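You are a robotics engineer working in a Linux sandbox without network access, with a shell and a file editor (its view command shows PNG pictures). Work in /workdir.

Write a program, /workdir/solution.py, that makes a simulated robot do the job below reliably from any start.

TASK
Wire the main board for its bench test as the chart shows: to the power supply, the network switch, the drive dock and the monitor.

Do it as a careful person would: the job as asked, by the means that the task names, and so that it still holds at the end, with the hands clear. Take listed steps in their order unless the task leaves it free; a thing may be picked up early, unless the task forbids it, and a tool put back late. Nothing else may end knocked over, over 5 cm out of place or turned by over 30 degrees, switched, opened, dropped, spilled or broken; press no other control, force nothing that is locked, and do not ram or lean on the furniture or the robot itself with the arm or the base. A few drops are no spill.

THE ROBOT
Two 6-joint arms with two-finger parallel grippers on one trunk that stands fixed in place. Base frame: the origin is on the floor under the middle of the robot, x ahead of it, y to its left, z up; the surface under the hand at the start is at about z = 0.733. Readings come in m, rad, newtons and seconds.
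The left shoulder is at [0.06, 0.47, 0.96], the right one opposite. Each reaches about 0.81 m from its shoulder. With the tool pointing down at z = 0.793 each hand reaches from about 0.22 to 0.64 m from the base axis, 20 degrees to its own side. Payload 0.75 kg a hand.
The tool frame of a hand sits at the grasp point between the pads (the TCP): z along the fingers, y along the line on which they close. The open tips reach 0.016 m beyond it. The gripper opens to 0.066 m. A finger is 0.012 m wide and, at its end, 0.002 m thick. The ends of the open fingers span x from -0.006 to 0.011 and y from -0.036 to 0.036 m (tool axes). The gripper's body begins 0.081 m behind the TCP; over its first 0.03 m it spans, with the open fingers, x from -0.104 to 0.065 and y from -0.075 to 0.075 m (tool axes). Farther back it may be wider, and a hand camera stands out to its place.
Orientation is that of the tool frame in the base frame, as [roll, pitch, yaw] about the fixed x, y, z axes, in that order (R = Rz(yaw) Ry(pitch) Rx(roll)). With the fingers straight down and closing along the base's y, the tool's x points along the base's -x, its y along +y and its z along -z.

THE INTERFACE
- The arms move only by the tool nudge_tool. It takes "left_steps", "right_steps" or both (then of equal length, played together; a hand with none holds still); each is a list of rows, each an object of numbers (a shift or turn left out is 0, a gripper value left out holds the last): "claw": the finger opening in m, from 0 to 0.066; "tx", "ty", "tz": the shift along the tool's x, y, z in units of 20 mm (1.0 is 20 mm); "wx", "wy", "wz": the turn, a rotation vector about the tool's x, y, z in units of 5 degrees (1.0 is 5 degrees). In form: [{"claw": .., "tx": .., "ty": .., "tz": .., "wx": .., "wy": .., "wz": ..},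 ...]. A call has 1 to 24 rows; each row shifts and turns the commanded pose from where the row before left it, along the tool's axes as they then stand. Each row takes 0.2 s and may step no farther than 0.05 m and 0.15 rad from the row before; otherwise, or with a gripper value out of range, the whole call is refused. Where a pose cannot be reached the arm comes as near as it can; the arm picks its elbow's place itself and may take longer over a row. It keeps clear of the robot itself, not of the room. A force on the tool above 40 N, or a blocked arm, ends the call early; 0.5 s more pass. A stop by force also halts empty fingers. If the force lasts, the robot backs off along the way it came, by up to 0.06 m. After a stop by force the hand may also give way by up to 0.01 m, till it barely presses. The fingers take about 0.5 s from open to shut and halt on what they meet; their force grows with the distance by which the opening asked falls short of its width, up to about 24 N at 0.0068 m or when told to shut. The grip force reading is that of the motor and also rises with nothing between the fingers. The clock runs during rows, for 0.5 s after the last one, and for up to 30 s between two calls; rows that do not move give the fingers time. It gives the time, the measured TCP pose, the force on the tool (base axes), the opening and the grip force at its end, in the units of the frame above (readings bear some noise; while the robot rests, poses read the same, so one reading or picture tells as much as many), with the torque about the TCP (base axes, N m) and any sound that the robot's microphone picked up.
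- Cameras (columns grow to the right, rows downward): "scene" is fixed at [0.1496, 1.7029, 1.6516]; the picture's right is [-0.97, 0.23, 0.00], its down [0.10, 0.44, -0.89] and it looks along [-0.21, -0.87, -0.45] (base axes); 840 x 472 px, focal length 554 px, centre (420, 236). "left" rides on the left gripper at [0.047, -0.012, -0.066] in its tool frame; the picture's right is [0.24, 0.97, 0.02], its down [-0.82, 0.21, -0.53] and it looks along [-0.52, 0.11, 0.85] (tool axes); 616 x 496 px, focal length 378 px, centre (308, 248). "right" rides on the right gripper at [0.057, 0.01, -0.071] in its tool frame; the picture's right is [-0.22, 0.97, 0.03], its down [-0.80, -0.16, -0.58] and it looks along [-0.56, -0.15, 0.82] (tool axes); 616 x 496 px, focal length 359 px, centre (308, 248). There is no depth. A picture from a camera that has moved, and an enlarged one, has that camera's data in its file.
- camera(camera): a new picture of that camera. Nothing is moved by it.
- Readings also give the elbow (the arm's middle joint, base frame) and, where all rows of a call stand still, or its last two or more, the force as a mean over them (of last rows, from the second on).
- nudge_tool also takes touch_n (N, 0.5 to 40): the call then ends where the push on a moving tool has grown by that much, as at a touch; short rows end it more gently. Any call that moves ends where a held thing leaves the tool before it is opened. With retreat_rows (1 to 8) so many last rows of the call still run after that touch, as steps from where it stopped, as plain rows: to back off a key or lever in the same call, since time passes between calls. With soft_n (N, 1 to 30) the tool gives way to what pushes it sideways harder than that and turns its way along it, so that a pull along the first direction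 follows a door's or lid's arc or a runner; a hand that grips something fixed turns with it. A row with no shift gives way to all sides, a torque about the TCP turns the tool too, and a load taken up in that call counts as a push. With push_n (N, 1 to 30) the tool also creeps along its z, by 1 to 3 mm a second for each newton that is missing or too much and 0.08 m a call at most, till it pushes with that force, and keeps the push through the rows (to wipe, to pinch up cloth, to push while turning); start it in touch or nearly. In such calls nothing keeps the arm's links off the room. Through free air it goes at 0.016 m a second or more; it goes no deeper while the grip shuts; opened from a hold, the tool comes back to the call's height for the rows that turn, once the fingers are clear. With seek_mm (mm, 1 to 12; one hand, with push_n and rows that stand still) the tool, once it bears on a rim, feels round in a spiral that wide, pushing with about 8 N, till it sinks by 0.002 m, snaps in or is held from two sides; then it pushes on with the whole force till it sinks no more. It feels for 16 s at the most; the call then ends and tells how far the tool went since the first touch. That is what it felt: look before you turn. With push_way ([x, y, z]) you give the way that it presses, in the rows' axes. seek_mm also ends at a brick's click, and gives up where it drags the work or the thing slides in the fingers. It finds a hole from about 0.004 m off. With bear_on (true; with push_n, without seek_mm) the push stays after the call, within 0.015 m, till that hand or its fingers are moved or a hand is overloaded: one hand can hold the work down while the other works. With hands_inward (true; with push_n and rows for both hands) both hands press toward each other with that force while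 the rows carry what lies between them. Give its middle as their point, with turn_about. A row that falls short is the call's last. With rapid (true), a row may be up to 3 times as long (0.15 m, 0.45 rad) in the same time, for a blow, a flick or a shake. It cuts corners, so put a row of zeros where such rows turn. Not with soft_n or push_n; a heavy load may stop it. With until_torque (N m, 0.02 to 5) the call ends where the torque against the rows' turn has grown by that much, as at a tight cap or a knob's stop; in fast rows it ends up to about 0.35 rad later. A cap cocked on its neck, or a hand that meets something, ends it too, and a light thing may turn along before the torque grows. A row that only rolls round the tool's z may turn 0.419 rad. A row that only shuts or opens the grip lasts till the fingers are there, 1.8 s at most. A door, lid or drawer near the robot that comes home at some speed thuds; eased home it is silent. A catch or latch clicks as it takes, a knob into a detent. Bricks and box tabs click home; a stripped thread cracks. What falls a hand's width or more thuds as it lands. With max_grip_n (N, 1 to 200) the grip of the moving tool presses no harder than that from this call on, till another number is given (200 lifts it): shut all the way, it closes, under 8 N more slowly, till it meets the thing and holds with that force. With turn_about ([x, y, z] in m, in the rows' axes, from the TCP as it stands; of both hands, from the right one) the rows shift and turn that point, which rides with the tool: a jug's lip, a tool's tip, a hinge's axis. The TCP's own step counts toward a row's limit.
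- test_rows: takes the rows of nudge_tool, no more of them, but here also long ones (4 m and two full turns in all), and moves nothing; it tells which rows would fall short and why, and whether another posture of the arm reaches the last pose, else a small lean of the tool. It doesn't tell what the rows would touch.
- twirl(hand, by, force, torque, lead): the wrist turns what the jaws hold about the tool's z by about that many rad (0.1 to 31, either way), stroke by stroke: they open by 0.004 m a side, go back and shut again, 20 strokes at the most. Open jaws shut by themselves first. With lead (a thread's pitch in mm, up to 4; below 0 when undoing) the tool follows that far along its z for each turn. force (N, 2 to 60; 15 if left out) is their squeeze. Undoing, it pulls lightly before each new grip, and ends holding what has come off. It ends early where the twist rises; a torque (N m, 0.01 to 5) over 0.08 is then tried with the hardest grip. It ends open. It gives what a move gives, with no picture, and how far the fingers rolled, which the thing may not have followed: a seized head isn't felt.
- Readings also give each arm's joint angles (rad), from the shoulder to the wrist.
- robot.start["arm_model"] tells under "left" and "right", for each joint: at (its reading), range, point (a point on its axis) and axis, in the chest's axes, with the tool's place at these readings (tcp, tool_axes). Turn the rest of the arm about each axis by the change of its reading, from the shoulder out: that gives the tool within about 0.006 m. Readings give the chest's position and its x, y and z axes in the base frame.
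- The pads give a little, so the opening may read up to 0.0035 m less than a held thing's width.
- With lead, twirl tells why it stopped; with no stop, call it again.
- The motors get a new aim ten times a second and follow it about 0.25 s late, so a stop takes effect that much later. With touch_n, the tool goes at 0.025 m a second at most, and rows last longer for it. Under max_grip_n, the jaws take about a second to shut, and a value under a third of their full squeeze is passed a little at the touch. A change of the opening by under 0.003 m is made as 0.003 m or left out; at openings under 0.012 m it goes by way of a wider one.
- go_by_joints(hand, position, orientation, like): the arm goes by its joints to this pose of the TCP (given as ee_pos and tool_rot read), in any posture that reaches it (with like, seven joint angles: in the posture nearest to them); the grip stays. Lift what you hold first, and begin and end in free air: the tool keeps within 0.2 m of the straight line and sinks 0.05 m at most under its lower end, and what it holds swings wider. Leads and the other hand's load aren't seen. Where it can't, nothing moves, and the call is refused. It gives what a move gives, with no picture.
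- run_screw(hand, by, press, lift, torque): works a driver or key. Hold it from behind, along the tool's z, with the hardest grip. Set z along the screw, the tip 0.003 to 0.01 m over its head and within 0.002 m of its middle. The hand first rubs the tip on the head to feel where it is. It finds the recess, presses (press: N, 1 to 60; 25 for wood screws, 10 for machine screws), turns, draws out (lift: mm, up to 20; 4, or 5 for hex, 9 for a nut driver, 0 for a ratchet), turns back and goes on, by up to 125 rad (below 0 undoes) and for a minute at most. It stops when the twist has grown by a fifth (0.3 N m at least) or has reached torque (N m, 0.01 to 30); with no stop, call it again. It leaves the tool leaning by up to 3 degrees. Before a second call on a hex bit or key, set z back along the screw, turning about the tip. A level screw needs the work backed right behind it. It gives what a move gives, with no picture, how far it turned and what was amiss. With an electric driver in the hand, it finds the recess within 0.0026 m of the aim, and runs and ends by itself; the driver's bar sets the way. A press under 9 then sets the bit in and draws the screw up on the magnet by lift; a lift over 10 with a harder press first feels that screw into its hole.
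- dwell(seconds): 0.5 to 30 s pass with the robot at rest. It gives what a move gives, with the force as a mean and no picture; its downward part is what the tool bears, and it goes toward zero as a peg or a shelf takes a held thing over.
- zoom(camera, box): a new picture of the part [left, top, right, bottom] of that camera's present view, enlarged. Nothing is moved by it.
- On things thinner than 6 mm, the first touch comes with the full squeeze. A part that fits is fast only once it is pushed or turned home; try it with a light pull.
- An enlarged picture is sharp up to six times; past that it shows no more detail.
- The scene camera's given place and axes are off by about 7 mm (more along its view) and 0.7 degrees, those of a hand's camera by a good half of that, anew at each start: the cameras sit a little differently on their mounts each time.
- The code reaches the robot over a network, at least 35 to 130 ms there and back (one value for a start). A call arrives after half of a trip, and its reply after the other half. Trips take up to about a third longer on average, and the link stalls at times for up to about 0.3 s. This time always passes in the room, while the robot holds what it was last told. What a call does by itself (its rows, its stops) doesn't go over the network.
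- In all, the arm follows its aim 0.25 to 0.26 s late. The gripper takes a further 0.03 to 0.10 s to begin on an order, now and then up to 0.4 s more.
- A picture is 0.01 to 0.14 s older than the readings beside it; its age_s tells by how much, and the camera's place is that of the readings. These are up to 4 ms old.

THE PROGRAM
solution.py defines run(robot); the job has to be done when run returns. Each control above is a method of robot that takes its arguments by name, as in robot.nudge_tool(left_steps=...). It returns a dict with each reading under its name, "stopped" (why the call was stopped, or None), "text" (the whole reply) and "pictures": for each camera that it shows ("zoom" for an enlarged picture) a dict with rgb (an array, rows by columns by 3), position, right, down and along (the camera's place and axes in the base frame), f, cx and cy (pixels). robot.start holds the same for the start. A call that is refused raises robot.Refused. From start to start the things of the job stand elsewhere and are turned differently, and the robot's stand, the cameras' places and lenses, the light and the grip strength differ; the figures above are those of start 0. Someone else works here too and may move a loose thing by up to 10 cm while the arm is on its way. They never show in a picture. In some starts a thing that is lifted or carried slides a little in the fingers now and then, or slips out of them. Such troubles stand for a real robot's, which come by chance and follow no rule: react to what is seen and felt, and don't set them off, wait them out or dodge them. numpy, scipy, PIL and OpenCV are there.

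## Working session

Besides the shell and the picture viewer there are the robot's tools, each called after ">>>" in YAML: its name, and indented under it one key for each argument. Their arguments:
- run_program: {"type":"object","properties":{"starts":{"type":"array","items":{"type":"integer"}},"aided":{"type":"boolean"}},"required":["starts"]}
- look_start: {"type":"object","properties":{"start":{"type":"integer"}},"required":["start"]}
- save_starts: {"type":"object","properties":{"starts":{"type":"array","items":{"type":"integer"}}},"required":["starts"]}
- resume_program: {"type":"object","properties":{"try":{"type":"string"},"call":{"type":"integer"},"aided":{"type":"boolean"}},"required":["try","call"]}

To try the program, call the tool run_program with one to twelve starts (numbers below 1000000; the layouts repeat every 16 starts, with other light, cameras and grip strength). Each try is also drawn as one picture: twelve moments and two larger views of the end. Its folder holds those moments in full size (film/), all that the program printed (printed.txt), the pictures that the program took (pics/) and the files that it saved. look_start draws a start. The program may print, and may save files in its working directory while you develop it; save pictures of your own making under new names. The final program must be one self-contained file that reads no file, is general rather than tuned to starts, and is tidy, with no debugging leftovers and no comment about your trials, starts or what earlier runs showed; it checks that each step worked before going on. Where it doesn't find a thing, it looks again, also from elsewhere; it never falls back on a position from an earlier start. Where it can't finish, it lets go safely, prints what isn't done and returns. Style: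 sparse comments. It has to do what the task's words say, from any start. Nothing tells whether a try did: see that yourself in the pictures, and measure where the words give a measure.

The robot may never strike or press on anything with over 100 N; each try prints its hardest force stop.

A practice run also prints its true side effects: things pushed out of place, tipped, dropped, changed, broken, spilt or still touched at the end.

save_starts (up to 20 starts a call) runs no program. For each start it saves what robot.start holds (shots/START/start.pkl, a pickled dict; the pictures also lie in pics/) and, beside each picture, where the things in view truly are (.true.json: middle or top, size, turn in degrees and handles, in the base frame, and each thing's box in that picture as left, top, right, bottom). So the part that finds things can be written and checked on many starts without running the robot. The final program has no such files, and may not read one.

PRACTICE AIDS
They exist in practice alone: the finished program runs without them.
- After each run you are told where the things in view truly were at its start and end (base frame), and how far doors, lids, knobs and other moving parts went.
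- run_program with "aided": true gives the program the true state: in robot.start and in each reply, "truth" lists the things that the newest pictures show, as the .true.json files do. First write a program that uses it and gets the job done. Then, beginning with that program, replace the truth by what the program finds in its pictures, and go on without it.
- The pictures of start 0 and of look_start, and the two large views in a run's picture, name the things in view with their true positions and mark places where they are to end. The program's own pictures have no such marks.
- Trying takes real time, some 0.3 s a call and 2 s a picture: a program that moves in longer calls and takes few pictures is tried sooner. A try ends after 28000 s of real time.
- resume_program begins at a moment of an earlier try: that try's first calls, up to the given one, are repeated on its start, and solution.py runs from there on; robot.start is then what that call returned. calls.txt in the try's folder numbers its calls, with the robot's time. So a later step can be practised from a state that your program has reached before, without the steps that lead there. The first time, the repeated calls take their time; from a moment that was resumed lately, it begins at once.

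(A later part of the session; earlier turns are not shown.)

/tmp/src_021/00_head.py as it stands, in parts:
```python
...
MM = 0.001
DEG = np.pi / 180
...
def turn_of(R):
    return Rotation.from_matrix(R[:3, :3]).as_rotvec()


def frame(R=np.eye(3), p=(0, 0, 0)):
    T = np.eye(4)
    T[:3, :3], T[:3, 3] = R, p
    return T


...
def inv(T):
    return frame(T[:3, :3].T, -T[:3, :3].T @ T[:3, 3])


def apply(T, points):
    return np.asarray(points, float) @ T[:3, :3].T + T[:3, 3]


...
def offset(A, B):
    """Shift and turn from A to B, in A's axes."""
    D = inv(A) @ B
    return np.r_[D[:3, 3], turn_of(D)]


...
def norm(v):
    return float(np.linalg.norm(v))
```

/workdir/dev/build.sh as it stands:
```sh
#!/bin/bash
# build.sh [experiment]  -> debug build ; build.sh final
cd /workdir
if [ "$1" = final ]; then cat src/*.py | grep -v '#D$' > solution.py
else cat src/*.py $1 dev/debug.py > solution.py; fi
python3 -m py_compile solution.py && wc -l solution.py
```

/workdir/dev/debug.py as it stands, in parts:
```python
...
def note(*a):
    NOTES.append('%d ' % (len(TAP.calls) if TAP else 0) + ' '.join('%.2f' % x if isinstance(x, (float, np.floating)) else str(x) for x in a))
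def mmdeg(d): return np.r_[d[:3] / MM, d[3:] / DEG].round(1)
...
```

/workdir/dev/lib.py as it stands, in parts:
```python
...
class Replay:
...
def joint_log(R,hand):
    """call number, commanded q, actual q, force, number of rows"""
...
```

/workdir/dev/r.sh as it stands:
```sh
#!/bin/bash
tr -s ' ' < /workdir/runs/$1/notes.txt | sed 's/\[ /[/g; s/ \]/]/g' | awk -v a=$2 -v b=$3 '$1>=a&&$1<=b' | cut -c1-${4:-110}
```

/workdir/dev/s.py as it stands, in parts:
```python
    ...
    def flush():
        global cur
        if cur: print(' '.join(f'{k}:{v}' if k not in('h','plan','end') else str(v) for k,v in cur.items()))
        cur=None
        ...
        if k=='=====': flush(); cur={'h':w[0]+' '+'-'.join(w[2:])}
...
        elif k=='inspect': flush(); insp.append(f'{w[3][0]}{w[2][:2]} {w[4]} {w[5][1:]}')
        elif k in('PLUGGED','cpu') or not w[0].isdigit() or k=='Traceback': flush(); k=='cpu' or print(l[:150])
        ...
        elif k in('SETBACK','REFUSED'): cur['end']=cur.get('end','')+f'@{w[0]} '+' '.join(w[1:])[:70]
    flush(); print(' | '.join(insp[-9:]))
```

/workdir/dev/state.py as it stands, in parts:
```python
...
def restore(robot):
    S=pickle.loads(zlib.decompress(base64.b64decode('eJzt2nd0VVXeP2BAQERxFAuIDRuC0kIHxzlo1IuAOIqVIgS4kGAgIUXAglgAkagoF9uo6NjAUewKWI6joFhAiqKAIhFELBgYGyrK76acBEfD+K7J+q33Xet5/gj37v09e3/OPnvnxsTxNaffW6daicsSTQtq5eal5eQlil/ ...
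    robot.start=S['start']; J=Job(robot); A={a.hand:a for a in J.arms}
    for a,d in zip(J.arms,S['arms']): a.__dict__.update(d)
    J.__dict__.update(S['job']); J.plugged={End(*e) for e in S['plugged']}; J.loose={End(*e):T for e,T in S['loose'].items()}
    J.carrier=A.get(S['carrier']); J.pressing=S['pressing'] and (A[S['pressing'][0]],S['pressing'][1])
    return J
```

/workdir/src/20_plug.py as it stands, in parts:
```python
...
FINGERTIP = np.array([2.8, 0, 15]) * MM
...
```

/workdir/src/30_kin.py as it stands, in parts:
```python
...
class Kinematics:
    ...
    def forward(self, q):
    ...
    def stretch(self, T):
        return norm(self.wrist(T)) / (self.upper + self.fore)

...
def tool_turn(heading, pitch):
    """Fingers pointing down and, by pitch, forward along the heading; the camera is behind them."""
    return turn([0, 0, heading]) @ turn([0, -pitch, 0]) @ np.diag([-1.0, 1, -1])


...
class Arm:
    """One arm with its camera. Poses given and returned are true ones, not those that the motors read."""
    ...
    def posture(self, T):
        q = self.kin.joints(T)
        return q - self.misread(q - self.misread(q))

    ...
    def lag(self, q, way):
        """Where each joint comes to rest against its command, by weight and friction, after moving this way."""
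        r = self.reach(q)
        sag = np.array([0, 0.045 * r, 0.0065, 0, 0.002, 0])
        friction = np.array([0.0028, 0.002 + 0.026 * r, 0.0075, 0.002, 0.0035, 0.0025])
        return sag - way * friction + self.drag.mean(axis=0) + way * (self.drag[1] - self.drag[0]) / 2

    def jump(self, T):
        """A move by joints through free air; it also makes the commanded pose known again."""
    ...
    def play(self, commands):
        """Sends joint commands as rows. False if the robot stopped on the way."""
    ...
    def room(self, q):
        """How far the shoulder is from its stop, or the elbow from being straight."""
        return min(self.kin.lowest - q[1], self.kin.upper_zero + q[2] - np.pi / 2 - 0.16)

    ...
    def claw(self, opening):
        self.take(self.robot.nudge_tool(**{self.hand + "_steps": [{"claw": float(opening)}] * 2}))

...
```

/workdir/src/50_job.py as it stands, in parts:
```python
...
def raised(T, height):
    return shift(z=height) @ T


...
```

```bash
cd /workdir; python3 - <<'E'
s=open('dev/s.py').read()
s=s.replace("elif k=='inspect': flush(); insp","elif k=='inspect' and cur and 'plan' not in cur and 'end' not in cur and 'home' not in cur:\n            cur['i']=f'{w[4]}/{w[5][1:]}'\n            if float(w[4])>.45 and float(w[5][1:])>-2: cur['home']=1\n        elif k=='inspect': flush(); insp")
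s=s.replace("print(' | '.join(insp))","print(' | '.join(insp[-9:]))")
open('dev/s.py','w').write(s)
E
dev/r.sh 022_start8 118 200 110 | grep -v ' f [0-9] ' | head -60
```

```text
119 f 17 [-16 10 1] 0.47 14 [-3.1 -0.4 0.8 -0.3 1.7] dev [10. -1.3 -4.1] slip -1.89 side 0.00
120 brace 5.39 [-2.99 4.58 3.62] [-5.7 -4.3 26.6]
122 f 18 [-18 11 0] 0.49 14 [-3. -0.3 0.8 -0.1 1.4] dev [13.4 -1.5 -5.5] slip -1.89 side 0.00
123 brace 6.18 [-3.28 5.09 3.72] [0.7 0.8 26.]
125 f 19 [-17 9 0] 0.43 14 [-2.7 -0.4 0.8 -0.5 1.6] dev [16.6 -1.7 -7.] slip -2.24 side 0.00
126 brace 6.63 [-4.78 5.78 3.5] [3.5 2.1 27.6]
128 f 18 [-12 5 -3] 0.41 15 [-2. -0.3 0.9 -0.5 1.9] dev [21.5 -2.3 -9.] slip -0.35 side 0.00
129 brace 6.02 [-18.43 -4.44 -44.92] [-4.9 -3.8 2.2]
131 f 18 [-13 10 5] 0.41 14 [-1.9 -0. 1.3 -0.6 2.2] dev [26.5 0.2 -10.5] slip -0.30 side 0.00
132 brace 5.81 [-14.8 -1.85 -31.93] [5.3 2.7 -6.4]
134 f 21 [-14 9 5] 0.35 14 [-1.8 0.2 1.3 0. -0.5] dev [27.4 -1.7 -9.9] slip 0.00 side 0.00
135 brace 8.66 [-16.17 -0.52 -31.83] [6.7 5.6 -6.6]
137 f 23 [-14 8 3] 0.42 14 [-1.8 0.1 1.3 -0.2 0.2] dev [27.5 -1.8 -9.9] slip -0.46 side 0.00
138 brace 11.00 [-21.61 3.3 -33.57] [3. 2.8 -5.2]
140 f 25 [-13 10 -1] 0.44 14 [-1.7 0.2 1.4 -0.4 -0.9] dev [28.1 -3.2 -9.4] slip -0.43 side 0.00
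141 brace 11.00 [-21.71 3.21 -33.76] [2.7 2.9 -5.5]
143 f 25 [-14 8 -1] 0.48 14 [-1.6 0.3 1.4 -0.5 -1.] dev [29.5 -5.9 -8.6] slip -0.46 side 0.00
144 brace 11.00 [-21.82 3.1 -33.96] [1.3 0.5 -3.7]
146 f 28 [-17 10 -2] 0.50 14 [-1.5 0.3 1.5 -0.5 -2.1] dev [32. -9.3 -7.1] slip -0.46 side 0.00
147 brace 11.00 [-21.4 3.93 -32.44] [-1. -1. -2.4]
148 ! heard: snap
149 f 29 [-17 8 -1] 0.46 15 [-1.4 0.3 1.5 -0.4 -2.3] dev [34.5 -13. -5.6] slip -0.48 side 0.00
150 brace 11.00 [-21.4 4.23 -31.54] [-2. -1.2 -2.4]
152 f 31 [-20 13 -1] 0.60 14 [-0.7 0.1 1.5 -0.3 -1.3] dev [36.3 -15.6 -4.7] slip -0.38 side 0.00
157 pull -0 [15 -10 -2] 0.52 12 [-0.2 0.3 1.4 -0.2 -1.9] dev [32. -13.2 -4.4] slip -0.36 side 0.00
159 pull -1 [15 -10 -3] 0.54 13 [-0.3 0.2 1.4 -0.1 -1.5] dev [27.3 -12. -4.1] slip -0.39 side 0.00
161 pull -2 [14 -10 -1] 0.63 13 [-0.3 0.2 1.4 -0.1 -1.2] dev [21.5 -10.7 -3.7] slip -0.35 side 0.00
163 pull -3 [14 -9 -2] 0.62 12 [-0.4 0.2 1.4 -0.1 -0.9] dev [15.6 -9. -3.4] slip -0.34 side 0.00
165 pull -4 [12 -9 -2] 0.77 12 [-0.5 0.1 1.4 0.1 -0.3] dev [8.6 -6.9 -2.9] slip -0.39 side 0.00
167 pull -2 [13 -9 -2] 0.79 12 [-0.6 0.2 1.4 0.1 -0.3] dev [2.8 -5.3 -2.6] slip -0.36 side 0.00
169 pull -3 [13 -9 -1] 0.69 12 [-0.6 0.2 1.4 0.1 -0.4] dev [-3.4 -3.7 -2.3] slip -0.41 side 0.00
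171 pull -2 [12 -7 -4] 0.69 13 [-0.7 0.2 1.4 -0. -0.4] dev [-9.1 -2.4 -1.9] slip -0.38 side 0.00
173 pull -2 [13 -9 -3] 0.77 13 [-0.7 0.2 1.4 -0. -0.3] dev [-15. -1. -1.6] slip -0.35 side 0.00
175 pull -2 [12 -8 -1] 0.73 12 [-0.8 0.3 1.4 -0.1 -0.4] dev [-21. -0.2 -1.2] slip -0.34 side 0.00
178 ===== switch yellow
181 yellow [('0.47', '(488 288 744.7 h50.7)')]
181 plan left cost 0.00 pitch 20.00 open 26.10 
185 lying 1.00 [-0.1 1.2 -0.1 6. 0.9 1.]
190 lying 1.00 [0.8 -0.2 -0.7 -0. 0.1 0.]
193 down [-13.4 0.2 -2. 0.5 0.1 -1.9]
194 width -1.10
196 in hand 0.76 [0.8 0.2 -0.7 -0.1 0.2 0.4]
197 tow [8.6 12.52 -0.05] [-3.29 -3.76 15.2]
198 SETBACK a lead is caught
```

```bash
cd /workdir/dev; cat > t.py <<'E'
exec(open('lib.py').read())
R=Replay('../runs/022_start8')
C=Counter()
for k,(n,kw,r) in enumerate(R.calls[:200]):
    for l in r.get('text','').split('\n'):
        if l.strip() and not l.startswith(('time','left_','right_','chest','stops so far')) and n not in('camera','zoom'):
            C[l[:30]]+=1
            if C[l[:30]]<3: print(k+1,l[:260])
print(C.most_common(5))
arm,L=joint_log(R,'left')
for k,c,q,f,n,t in L:
    if 100<k<198 and (k<153 and k%4==0 or k>=153 and k%3==0 or k in(151,153,177,178)): print(k,((c-q)*1000).round(),'room %.3f st %.3f'%(arm.room(c),arm.kin.stretch(arm.kin.forward(c))),((arm.kin.forward(c)-arm.kin.forward(q))[:3,3]*1e3).round(),f)
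E
python3 t.py | tr -s ' '
```

```text
3 left joints allow a turn about the tool's z of: [1.92, -4.189]
5 left joints allow a turn about the tool's z of: [3.316, -2.618]
20 right joints allow a turn about the tool's z of: [4.189, -1.92]
22 right joints allow a turn about the tool's z of: [2.618, -3.316]
148 heard: snap
[('left joints allow a turn about', 89), ('right joints allow a turn abou', 45), ('heard: snap', 1)]
112 [-38. -18. -25. -17. -11. -2.] room 0.405 st 0.875 [24. 11. 19.] [-11.3 1.9 1. ]
124 [-41. -12. -41. -12. -5. -12.] room 0.382 st 0.888 [26. 11. 21.] [-17.9 7.6 -0.4]
136 [-43. -10. -52. -21. -13. -9.] room 0.365 st 0.897 [31. 12. 24.] [-13.6 8.3 3.1]
148 [-60. -12. -57. -31. -8. 6.] room 0.320 st 0.918 [38. 22. 29.] [-17. 7.3 -0.7]
151 [-67. -16. -49. -37. -24. 2.] room 0.298 st 0.927 [42. 26. 30.] [-21.1 11.3 -0.8]
153 [ -0. -24. -10. 1. -2. -6.] room 0.308 st 0.919 [ 6. -4. 18.] [11.7 -3.4 1.6]
156 [ -8. -34. -11. 5. -1. -7.] room 0.336 st 0.912 [ 9. -2. 24.] [15.8 -8.7 -1.9]
162 [ -1. -29. -20. -5. 6. 10.] room 0.376 st 0.895 [ 8. -5. 24.] [15.5 -7.3 -2.3]
168 [ 0. -31. -13. -9. -4. 10.] room 0.425 st 0.871 [ 8. -6. 23.] [14.4 -6.9 -1.5]
174 [ -0. -28. -18. -5. 4. 8.] room 0.466 st 0.850 [ 8. -6. 21.] [12.9 -6.1 -1. ]
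177 [ -1. -22. -8. -8. -6. 13.] room 0.461 st 0.848 [ 6. -4. 15.] [-0.5 1. 0. ]
178 [-31. -44. -22. -11. -12. -2.] room 0.609 st 0.848 [20. 5. 32.] [ 0.9 -0.2 -4.3]
180 [-33. -39. -7. -5. -14. -4.] room 0.881 st 0.756 [14. 9. 19.] [ 8.2 -5.3 -1.9]
183 [-34. -8. -10. -26. -21. 17.] room 0.737 st 0.715 [16. 10. 7.] [ 0.2 -0.8 2.9]
186 [-37. -1. -37. -17. -0. 5.] room 0.579 st 0.748 [21. 8. 10.] [-5.1 3.8 1.6]
189 [-41. -6. -31. -11. -9. 2.] room 0.578 st 0.750 [21. 10. 10.] [-5.3 2.9 2.4]
192 [-39. -4. -29. -17. -3. 3.] room 0.539 st 0.750 [20. 10. 9.] [-2.1 1. 2.9]
195 [-34. -32. -29. -14. -6. 5.] room 0.638 st 0.743 [22. 4. 22.] [ 2.7 -2. -3.8]
```

```bash
cd /workdir/dev; cat > t.py <<'E'
exec(open('lib.py').read())
R=Replay('../runs/022_start8')
for hand,a,b in(('left',178,196),('right',153,156),('right',326,336)):
    arm=Arm(R,hand)
    E=[np.r_[(arm.kin.forward(c+arm.lag(q,way))-arm.kin.forward(q1))[:3,3]*1e3,turn_of(arm.kin.forward(c+arm.lag(q,way))@inv(arm.kin.forward(q1)))/DEG] for _,h,q0,q,way,c,q1,free,known,k in R.trace if h==hand and a<=k<=b]
    print(hand,np.array(E[:3]).round(1))
for hand,a,b in(('left',106,154),('right',70,156)):
  arm,L=joint_log(R,hand)
  print('; '.join('%d %s %s'%(k,((arm.kin.forward(c)-arm.kin.forward(q))[:3,3]*1e3).round().astype(int),f.round().astype(int)) for k,c,q,f,n,t in L if a<k<b))
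E
python3 t.py | tr -s ' '
```

```text
left [[16.5 10.9 6.8 -0.7 -1.5 1.4]
 [11.4 9.4 4.7 -0.6 -1.4 1.6]
 [14.4 11. 4.8 -0.4 -1.9 1.5]]
right [[ -3.8 2. -18. -1. 1.2 0.2]
 [ 1. 2.5 -4.8 -1.5 1.8 0.4]]
right [[ -1.5 1.2 -14.7 -1.5 1.3 0.1]
 [ -1.9 -1.4 -15.4 -1.7 0.9 0.1]
 [ -4.7 -0.4 -15.8 -1.6 1.2 0.6]]
109 [25 11 17] [-17 8 1]; 112 [24 11 19] [-11 2 1]; 115 [25 11 18] [-18 8 1]; 118 [26 11 19] [-17 8 1]; 121 [26 12 20] [-19 9 0]; 124 [26 11 21] [-18 8 0]; 127 [25 11 22] [-12 4 -3]; 130 [25 6 21] [-13 9 5]; 133 [29 10 22] [-14 9 5]; 136 [31 12 24] [-14 8 3]; 139 [32 14 27] [-14 9 -1]; 142 [33 16 27] [-14 8 -1]; 145 [36 18 27] [-17 9 -2]; 148 [38 22 29] [-17 7 -1]; 151 [42 26 30] [-21 11 -1]; 153 [ 6 -4 18] [12 -3 2]
71 [ -5 -3 -19] [-3 -3 16]; 72 [ -7 -4 -24] [ 0 0 16]; 73 [ -8 -5 -28] [-2 -2 18]; 74 [-10 -6 -33] [-1 0 19]; 75 [-10 -7 -37] [ 3 2 19]; 76 [-11 -8 -41] [ 4 3 21]; 77 [-12 -8 -43] [ 1 0 22]; 78 [-11 -9 -45] [-7 -5 26]; 105 [-14 -10 -50] [-2 -2 25]; 108 [-13 -14 -54] [ 3 2 28]; 111 [-14 -9 -49] [-3 -3 28]; 114 [-14 -14 -55] [ 3 3 26]; 117 [-16 -13 -56] [ 6 4 25]; 120 [-13 -9 -50] [-6 -4 27]; 123 [-16 -11 -54] [ 1 1 26]; 126 [-17 -11 -56] [ 4 2 28]; 129 [1 2 0] [-5 -4 2]; 132 [ 3 3 12] [ 5 3 -6]; 135 [-1 5 9] [ 7 6 -7]; 138 [ 1 4 10] [ 3 3 -5]; 141 [ 1 4 11] [ 3 3 -6]; 144 [ 1 4 11] [ 1 0 -4]; 147 [1 3 9] [-1 -1 -2]; 150 [2 2 8] [-2 -1 -2]; 154 [0 3 7] [ 8 7 -5]; 155 [0 1 0] [6 0 1]
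```

```bash
cd /workdir && cat > dev/x1.py <<'E'
def run(robot):
    J=restore(robot); arm=J.arms[0]
    arm.claw(0)
    p=apply(J.panels['switch'],np.array([60,0,31])*MM*J.scale); R=tool_turn(-30*DEG,30*DEG); T=frame(R,p-R@FINGERTIP)
    arm.jump(raised(T,.09))
    def go(*hs): arm.play([arm.posture(raised(T,h)) for h in hs]); return (arm.command-arm.read)[:3,3]/MM
    def ref(): return go(.04,.06,.05,.04)
    last=ref()
    for h,n in ((.04,1),(-.02,1),(-.025,1),(-.03,1),(-.03,4),(-.035,1),(-.04,1),(-.045,1),(-.05,1),(-.05,4),(-.055,1)):
        go(*np.linspace(.03,h+.01,4))
        for _ in range(n): d=go(h)
        f=arm.force; r=ref(); note('X',h,n,d.round(1),'%.1f'%norm(d),f.round(),'loss',(r-last).round(1),mmdeg(offset(arm.read,arm.command))[3:])
E
dev/build.sh "dev/state.py dev/x1.py"
```

```text
1920 solution.py
```

>>> resume_program:
  try: "018_start4"
  call: 239

```text
start 4: the program ran to its end; ended at 286 s after 42 calls; force stops 11, the hardest at 50 N; side effects: test yellow lead b is still touched; picture: runs/023_start4/film.png
truly, at the start (base frame, m): red lead middle [0.322, 0.199, 0.746]; red plug middle [0.448, 0.246, 0.75], turned -91.0 degrees; red plug middle [0.43, 0.168, 0.75], turned -73.0 degrees; yellow lead middle [0.314, -0.029, 0.746]; yellow plug middle [0.398, 0.067, 0.75], turned -61.0 degrees; yellow plug middle [0.44, -0.011, 0.751], turned -59.0 degrees; blue lead middle [0.358, -0.055, 0.747]; blue plug middle [0.487, -0.105, 0.749], turned -127.0 degrees; blue plug middle [0.4, -0.166, 0.749], turned -135.0 degrees; white lead middle [0.364, -0.338, 0.746]; white plug middle [0.458, -0.243, 0.75], turned -65.0 degrees; white plug middle [0.474, -0.319, 0.75], turned -55.0 degrees; drive dock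 middle [0.599, -0.296, 0.804], turned -92.0 degrees; test monitor middle [0.588, -0.434, 0.843], turned -88.0 degrees; main board test rig middle [0.607, -0.096, 0.771], turned -89.0 degrees; network switch middle [0.59, 0.114, 0.78], turned -87.0 degrees
truly, at the end (base frame, m): red lead middle [0.322, 0.199, 0.746]; red plug middle [0.448, 0.246, 0.75], turned -91.0 degrees; red plug middle [0.43, 0.168, 0.75], turned -73.0 degrees; yellow lead middle [0.404, 0.008, 0.765]; yellow plug middle [0.512, -0.07, 0.788], turned -89.0 degrees; blue lead middle [0.381, -0.084, 0.758]; blue plug middle [0.528, -0.124, 0.787], turned -90.0 degrees; blue plug middle [0.403, -0.183, 0.749], turned -132.0 degrees; white lead middle [0.364, -0.338, 0.746]; white plug middle [0.458, -0.243, 0.75], turned -65.0 degrees; white plug middle [0.474, -0.319, 0.75], turned -55.0 degrees; network switch middle [0.604, 0.1, 0.78], turned -84.0 degrees; main board test rig middle [0.607, -0.096, 0.771], turned -89.0 degrees; bench power supply middle [0.54, 0.279, 0.807], turned -37.0 degrees; drive dock middle [0.599, -0.296, 0.804], turned -92.0 degrees; wiring chart middle [0.826, -0.18, 0.868], turned -83.0 degrees
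```

```bash
cd /workdir && cat runs/023_start4/notes.txt | tr -s ' '
```

```text
6 X 0.04 1 [ 3.4 -1.8 12.7] 13.2 [ 5. -3. 2.] loss [ 1.6 -1.4 6.7] [-0. -1.6 0. ]
9 X -0.02 1 [ -3.6 3.3 -22. ] 22.6 [-6. 4. 20.] loss [ 2.1 -2.2 7.8] [ 0.1 -1.6 0. ]
12 X -0.03 1 [ -4.8 4.4 -27. ] 27.8 [-14. 10. 25.] loss [ 1.9 -1.7 9.2] [ 0.1 -1.7 0.1]
15 X -0.03 1 [ -5.9 5.2 -32. ] 33.0 [-16. 12. 27.] loss [ 1.6 -1.7 9.4] [ 0.1 -1.9 0. ]
21 X -0.03 4 [ -6.3 5.6 -31.7] 32.8 [-10. 8. 26.] loss [ 2.3 -2.1 10. ] [ 0.1 -1.9 0.1]
24 X -0.04 1 [ -6.8 6.4 -36.6] 37.8 [-15. 10. 30.] loss [ 1.4 -0.8 10. ] [ 0.1 -1.8 0. ]
27 X -0.04 1 [ -9. 6.8 -41.6] 43.1 [-12. 8. 32.] loss [ 2.4 -1.5 11.2] [ 0.1 -2. 0.1]
28 ! stopped in row 4 (left hand): the force on the tool passed its limit at 45 N (the readings are from after the stop); the commanded pose is now the mea
29 ! stopped in row 2 (left hand): the force on the tool passed its limit at 45 N (the readings are from after the stop); the commanded pose is now the mea
30 X -0.04 1 [ 5.6 -0.3 20.1] 20.9 [-0. -0. 1.] loss [ 3.5 -0.6 15.2] [ 0.2 -2. -0.2]
31 ! stopped in row 4 (left hand): the force on the tool passed its limit at 44 N (the readings are from after the stop); the commanded pose is now the mea
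32 ! stopped in row 2 (left hand): the force on the tool passed its limit at 50 N (the readings are from after the stop); the commanded pose is now the mea
33 X -0.05 1 [ 5.6 -0.4 20. ] 20.8 [-5. 2. 0.] loss [ 5.2 -0.5 14.3] [-0.2 -2. 0.2]
34 ! stopped in row 4 (left hand): the force on the tool passed its limit at 42 N (the readings are from after the stop); the commanded pose is now the mea
35 ! stopped in row 2 (left hand): the force on the tool passed its limit at 50 N (the readings are from after the stop); the commanded pose is now the mea
36 ! stopped in row 2 (left hand): the force on the tool passed its limit at 46 N (the readings are from after the stop); the commanded pose is now the mea
37 ! stopped in row 2 (left hand): the force on the tool passed its limit at 42 N (the readings are from after the stop); the commanded pose is now the mea
38 ! stopped in row 2 (left hand): the force on the tool passed its limit at 40 N (the readings are from after the stop); the commanded pose is now the mea
39 X -0.05 4 [ 5.6 -0.4 20.4] 21.1 [ 3. -2. 0.] loss [ 2.7 0.6 14.4] [-0.2 -2. -0.1]
40 ! stopped in row 4 (left hand): the force on the tool passed its limit at 48 N (the readings are from after the stop); the commanded pose is now the mea
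41 ! stopped in row 2 (left hand): the force on the tool passed its limit at 45 N (the readings are from after the stop); the commanded pose is now the mea
42 X -0.06 1 [ 5.6 -0.4 20.2] 20.9 [-1. -0. 0.] loss [ 4.5 -0.7 13.2] [ 0. -2.3 -0. ]
42 cpu 0.16
```

```bash
cd /workdir && wc -l src/*.py && cat src/00_head.py && cat src/30_kin.py
```

```text
  107 src/00_head.py
  162 src/10_panel.py
  259 src/20_plug.py
  260 src/30_kin.py
  186 src/40_bench.py
  829 src/50_job.py
   58 src/90_lettering.py
 1861 total
"""Wires the main board to the supply, the switch, the dock and the monitor.

Panels and plugs are located in the hand cameras by fitting their known shapes. Each plug is taken by its
sides, lined up with its socket by sight, pushed home and checked.
"""
import base64
import functools
import itertools
from collections import Counter, namedtuple
from contextlib import suppress

import cv2
import numpy as np
from scipy.optimize import least_squares
from scipy.spatial import cKDTree
from scipy.spatial.transform import Rotation

MM = 0.001
DEG = np.pi / 180
SIDE = {"left": 1, "right": -1}

# Sizes are nominal, in mm; the actual scale is measured. Frames of panels and plugs: x points the way a
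# plug goes in, y left, z up. A panel's origin is on its face, at socket height; a plug's at its shoulder.
Lead = namedtuple("Lead", "device board_y body tip hole")
CHART = {
    "red": Lead("supply", 84, (30, 13, 13), 9, (6.4, 6.4)),
    "yellow": Lead("switch", 28, (30, 16, 14), 13, (13.1, 9.1)),
    "blue": Lead("dock", -28, (30, 18, 12), 9, (13.2, 5.6)),
    "white": Lead("monitor", -84, (30, 22, 13), 9, (15.2, 5.6)),
}
SOCKET_Z = 44

# size is depth, width, height; each word is y, z, half width.
Panel = namedtuple("Panel", "size words")
PANELS = {
    "supply": Panel((130, 100, 130), [(0, 19.5, 17), (0, -29.5, 45)]),
    "switch": Panel((130, 110, 75), [(0, 19.5, 17), (0, -29.5, 50)]),
    "dock": Panel((130, 100, 75), [(0, 19.5, 17), (0, -29.5, 41)]),
    "monitor": Panel((130, 110, 75), [(0, 19.5, 24), (0, -26, 49)]),
    "board": Panel((130, 240, 56), [(84, -30.5, 22), (28, -30.5, 16), (-28, -30.5, 16), (-84, -30.5, 22)]),
}
# The devices as boxes on the table: front, back, middle y, half width, height.
SOLIDS = {
    "supply": [(0, 130, 0, 50, 130), (-9, 0, 34, 8, 72), (-9, 0, -34, 8, 72)],
    "switch": [(0, 130, 0, 55, 75)],
    "dock": [(0, 130, 0, 50, 75), (50, 80, 0, 40, 125)],
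    "monitor": [(0, 130, 0, 55, 75), (68, 100, 0, 85, 205)],
    "board": [(0, 130, 0, 120, 31), (62, 125, 0, 108, 45)] + [(0, 30, y, 13, 54.5) for y in (84, 28, -28, -84)],
}


# ---------------------------------------------------------------- geometry

def turn(vector):
    return cv2.Rodrigues(np.array(vector, float))[0]


def turn_of(R):
    return Rotation.from_matrix(R[:3, :3]).as_rotvec()


def frame(R=np.eye(3), p=(0, 0, 0)):
    T = np.eye(4)
    T[:3, :3], T[:3, 3] = R, p
    return T


def shift(x=0.0, y=0.0, z=0.0):
    return frame(p=(x, y, z))


def upright(p, heading):
    return frame(turn([0, 0, heading]), p)


def heading_of(T):
    return np.arctan2(T[1, 0], T[0, 0])


def inv(T):
    return frame(T[:3, :3].T, -T[:3, :3].T @ T[:3, 3])


def apply(T, points):
    return np.asarray(points, float) @ T[:3, :3].T + T[:3, 3]


def moved(T, d):
    return T @ frame(turn(d[3:]), d[:3])


def offset(A, B):
    """Shift and turn from A to B, in A's axes."""
    D = inv(A) @ B
    return np.r_[D[:3, 3], turn_of(D)]


def scaled(T, s):
    return frame(T[:3, :3], T[:3, 3] * s)


def wrap(angle):
    return (angle + np.pi) % (2 * np.pi) - np.pi


def norm(v):
    return float(np.linalg.norm(v))


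# ---------------------------------------------------------------- arms

COMPLIANCE = 1 / np.array([190.0, 250, 290, 105, 115, 40])  # rad per N m


class Kinematics:
    """A six-joint arm with a spherical wrist, from the robot's own description of it."""

    def __init__(self, model, chest):
        axes = np.array(model["axis"])
        self.shoulder, elbow, wrist = np.array(model["point"])[[1, 3, 5]] + chest
        self.upper, self.fore = norm(elbow - self.shoulder), norm(wrist - elbow)
        self.hand = norm(np.add(model["tcp"], chest) - wrist)
        out = np.cross(axes[1], [0, 0, 1]) @ (elbow - self.shoulder)
        self.upper_zero = np.arctan2(elbow[2] - self.shoulder[2], out) + model["at"][1]
        self.sense = np.sign(axes[0, 2])
        self.lowest = model["range"][1][1] - 0.005

    def forward(self, q):
        upper, fore = self.upper_zero - q[1], np.pi / 2 - q[1] - q[2]
        swing = turn([0, 0, self.sense * q[0]])
        wrist = swing @ [self.upper * np.cos(upper) + self.fore * np.cos(fore), 0,
                         self.upper * np.sin(upper) + self.fore * np.sin(fore)]
        M = (swing @ turn([0, -fore, 0]) @ turn([self.sense * q[3], 0, 0]) @ turn([0, q[4], 0])
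             @ turn([self.sense * q[5], 0, 0]))
        return frame(M[:, ::-1] * (-1, 1, 1), self.shoulder + wrist + self.hand * M[:, 0])

    def wrist(self, T):
        return T[:3, 3] - self.hand * T[:3, 2] - self.shoulder

    def stretch(self, T):
        return norm(self.wrist(T)) / (self.upper + self.fore)

    def joints(self, T):
        """The posture with the wrist bent downward."""
        w = self.wrist(T)
        d, a, b = norm(w), self.upper, self.fore
        azimuth, rise = np.arctan2(w[1], w[0]), np.arcsin(w[2] / d)
        upper = rise + np.arccos(np.clip((a * a + d * d - b * b) / (2 * a * d), -1, 1))
        fore = rise - np.arccos(np.clip((b * b + d * d - a * a) / (2 * b * d), -1, 1))
        M = (turn([0, 0, azimuth]) @ turn([0, -fore, 0])).T @ np.c_[T[:3, 2], T[:3, 1], -T[:3, 0]]
        lift = self.upper_zero - upper
        return np.array([self.sense * azimuth, lift, np.pi / 2 - lift - fore,
                         self.sense * np.arctan2(M[1, 0], -M[2, 0]), np.arccos(np.clip(M[0, 0], -1, 1)),
                         self.sense * np.arctan2(M[0, 1], M[0, 2])])

    def jacobian(self, q):
        """Shift and turn of the tool, in its own axes, per turn of each joint."""
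        T = self.forward(q)
        return np.array([offset(T, self.forward(q + d)) for d in 1e-5 * np.eye(6)]).T / 1e-5

    def route(self, a, b, step):
        """Postures from a to b that keep the TCP on a straight line."""
        start, end = self.forward(a)[:3, 3], self.forward(b)[:3, 3]
        n = int(max(norm(end - start) / step, abs(b - a).max() / (4 * step))) + 1
        postures = []
        for u in np.arange(1, n + 1) / n:
            q = a + u * (b - a)
            for _ in range(2):
                J = self.jacobian(q)[:3, :3]
                miss = apply(inv(self.forward(q)), start + u * (end - start))
                q[:3] += np.linalg.solve(J.T @ J + 1e-3 * np.eye(3), J.T @ miss)
            postures.append(q)
        return postures


def tool_turn(heading, pitch):
    """Fingers pointing down and, by pitch, forward along the heading; the camera is behind them."""
    return turn([0, 0, heading]) @ turn([0, -pitch, 0]) @ np.diag([-1.0, 1, -1])


@functools.cache
def hand_points(opening):
    """Points on the hand, in tool axes, with the fingers this many mm apart."""
    points = []
    for z in (15, 8, 0, -10, -20, -35, -50, -65, -80):
        up = min(15 - z, 65)
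        for x in np.linspace(-2.2 - 0.35 * up, 7.8 + 0.25 * up, 3):
            points += [(x, side * (opening / 2 + y), z) for side in (1, -1) for y in (0, 2 + min(0.42 * up, 22))]
    for box in ([(-24, 24), (-75, 75), (-103, -81)], [(-30, 42), (-32, 32), (-230, -100)],
                [(-118, -30), (-28, 28), (-137, -99)]):
        points += itertools.product(*(np.linspace(a, b, int((b - a) / 25) + 2) for a, b in box))
    return np.array(points) * MM


def as_row(d):
    return dict(zip(("tx", "ty", "tz", "wx", "wy", "wz"), np.r_[d[:3] / 0.02, d[3:] / (5 * DEG)].tolist()))


class Arm:
    """One arm with its camera. Poses given and returned are true ones, not those that the motors read."""

    def __init__(self, robot, hand):
        self.robot, self.hand, self.reply = robot, hand, robot.start
        self.kin = Kinematics(robot.start["arm_model"][hand], np.array(robot.start["chest position"]))
        self.take(robot.start)
        self.command = self.read
        self.lens = View(robot.start["pictures"][hand])
        self.given_mount = inv(self.read) @ self.lens.pose
        self.errors = np.zeros(13)  # six joint offsets, shoulder sag, camera mount
        self.drag = np.zeros((2, 6))  # correction of the lag, for falling and rising joints
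        self.command_known = False
        self.other = None

    def take(self, reply):
        self.reply = reply
        self.read = frame(Rotation.from_euler("xyz", reply[self.hand + "_tool_rot"]).as_matrix(),
                          reply[self.hand + "_ee_pos"])
        self.q = self.kin.joints(self.read)
        self.width = reply[self.hand + "_gripper_width"]
        self.force = np.array(reply[self.hand + "_force"])

    def reach(self, q):
        return self.kin.upper * np.cos(self.kin.upper_zero - q[1]) + self.kin.fore * np.sin(q[1] + q[2])

    def misread(self, q):
        return self.errors[:6] + np.eye(6)[1] * self.errors[6] * self.reach(q)

    def true_pose(self, q):
        return self.kin.forward(q + self.misread(q))

    def posture(self, T):
        q = self.kin.joints(T)
        return q - self.misread(q - self.misread(q))

    @property
    def pose(self):
        return self.true_pose(self.q)

    @property
    def mount(self):
        return moved(self.given_mount, self.errors[7:])

    def lag(self, q, way):
        """Where each joint comes to rest against its command, by weight and friction, after moving this way."""
        r = self.reach(q)
        sag = np.array([0, 0.045 * r, 0.0065, 0, 0.002, 0])
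        friction = np.array([0.0028, 0.002 + 0.026 * r, 0.0075, 0.002, 0.0035, 0.0025])
        return sag - way * friction + self.drag.mean(axis=0) + way * (self.drag[1] - self.drag[0]) / 2

    def jump(self, T):
        """A move by joints through free air; it also makes the commanded pose known again."""
        q = self.posture(T)
        T = self.kin.forward(q)
        self.take(self.robot.go_by_joints(
            hand=self.hand, position=T[:3, 3].tolist(), like=np.insert(q, 2, 0).tolist(),
            orientation=Rotation.from_matrix(T[:3, :3]).as_euler("xyz").tolist()))
        self.command, self.command_known = T, True

    def play(self, commands):
        """Sends joint commands as rows. False if the robot stopped on the way."""
        rows = []
        for q in commands:
            goal = self.kin.forward(q)
            d = offset(self.command, goal)
            for left in range(int(max(norm(d[:3]) / 0.045, norm(d[3:]) / 0.14)) + 1, 0, -1):
                d = offset(self.command, goal) / left
                rows.append(as_row(d))
                self.command = moved(self.command, d)
        for k in range(0, len(rows), 24):
            self.take(self.robot.nudge_tool(**{self.hand + "_steps": rows[k:k + 24]}))
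            if self.reply["stopped"] or "out of reach" in self.reply["text"]:
                self.other.take(self.reply)
                for arm in (self, self.other):
                    arm.command, arm.command_known = arm.kin.forward(arm.q - arm.lag(arm.q, 0)), False
                return False
        return True

    def move(self, *poses, step=0.02, free=True):
        """Goes through the poses, leading each joint by its lag, which moves through free air refine."""
        q, way, commands = self.q, np.zeros(6), []
        for T in poses:
            for ahead in self.kin.route(q, self.posture(T), step):
                way = np.clip(way + (ahead - q) / 0.0006, -1, 1)
                q = ahead
                commands.append(q - self.lag(q, way))
        q0 = self.q  #D
        if not self.play(commands):
            return False
        TRACE.append(("move", self.hand, q0, q, way, commands[-1], self.q, free, self.command_known, len(TAP.calls) if TAP else 0))  #D
        if free and self.command_known:
            miss = np.clip(self.q - q, -0.005, 0.005) * (abs(way) == 1)
            self.drag = np.clip(self.drag + miss * np.where([way < 0, way > 0], 0.4, 0.15), -0.012, 0.012)
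        return True

    def settle(self, T, within, tries=4):
        drag = self.drag
        for _ in range(tries):
            d = offset(self.pose, T)
            if norm(d[:3]) < within and norm(d[3:]) < 15 * within:
                break
            self.move(T, step=0.01)
        if norm(offset(self.pose, T)[:3]) > 2 * within:
            self.drag = drag

    def levers(self, q):
        """Joint torques per force at the fingertips (base axes)."""
        J = self.kin.jacobian(q)
        return (J[:3].T + np.cross(J[3:].T, FINGERTIP)) @ self.kin.forward(q)[:3, :3].T

    def bear(self, T, force, way, wiggles=()):
        """Aims at T against a load, after leaning with each of the further forces in turn.

        Returns how much more force along the way was needed, or None if stopped.
        """
        q = self.posture(T)
        levers = self.levers(q)
        loads = [(force + extra, np.clip(levers @ extra / 0.3, -1, 1)) for extra in wiggles for _ in range(2)]
        loads.append((force, np.clip((self.posture(frame(p=0.0015 * way) @ T) - self.q) / 0.0012, -1, 1)))
        commands = [q - self.lag(q, sense) + COMPLIANCE * (levers @ load) for load, sense in loads]
        if min(map(self.room, commands)) < 0 or not self.play(commands):
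            return None
        lever = levers @ way
        return lever @ (q - self.q) / (lever @ (COMPLIANCE * lever))

    def relax(self):
        self.play([self.q - self.lag(self.q, 0)])

    def room(self, q):
        """How far the shoulder is from its stop, or the elbow from being straight."""
        return min(self.kin.lowest - q[1], self.kin.upper_zero + q[2] - np.pi / 2 - 0.16)

    def strain(self, T):
        """A cost for working at T; infinite if the arm cannot."""
        q = self.posture(T)
        if self.room(q) < 0.03 or q[2] > 2.9 or not 0.1 < q[4] < 2.1 or abs(q[3]) > 2.4 or abs(q[5]) > 2.95:
            return np.inf
        return float(3 * ramp(self.room(q), 0.2, 0.03) ** 2 + 3 * ramp(self.kin.stretch(T), 0.92, 0.99) ** 2
                     + 5 * ramp(q[4], 0.4, 0.1) ** 2 + ramp(abs(q[3]), 1.5, 2.4) + 6 * ramp(q[2], 2.5, 2.9) ** 2)

    def body(self, T, opening):
        lens = self.mount[:3, 3] + 0.013 * np.vstack([np.eye(3), -np.eye(3)])
        return apply(T, np.vstack([hand_points(round(opening / MM)), lens]))

    def forearm(self, T):
        q = self.kin.joints(T)
        elbow = turn([0, 0, self.kin.sense * q[0]]) @ turn([0, q[1] - self.kin.upper_zero, 0])[:, 0] * self.kin.upper
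        return self.kin.shoulder + np.linspace(elbow, self.kin.wrist(T), 12)

    def claw(self, opening):
        self.take(self.robot.nudge_tool(**{self.hand + "_steps": [{"claw": float(opening)}] * 2}))

    def picture(self, reply, name):
        view = View(reply["pictures"][name])
        self.q = view.q = self.kin.joints(view.pose @ inv(self.given_mount))
        view.arm, view.pose, view.opening = self, self.pose @ self.mount, self.width
        return view

    def look(self, points=None, margin=25):
        """A picture, enlarged about these points if any are given."""
        if points is None:
            return self.picture(self.robot.camera(camera=self.hand), self.hand)
        size = np.array(self.lens.grey.shape[::-1])
        uv = np.clip(self.lens.project(inv(self.pose @ self.mount), points), 0, size)
        half = size / 2 * np.clip(((np.ptp(uv, axis=0) + 2 * margin) / size).max(), 1 / 5, 1)
        middle = np.clip((uv.min(axis=0) + uv.max(axis=0)) / 2, half, size - half)
        box = np.r_[middle - half, middle + half].round().astype(int).tolist()
        return self.picture(self.robot.zoom(camera=self.hand, box=box), "zoom")
```

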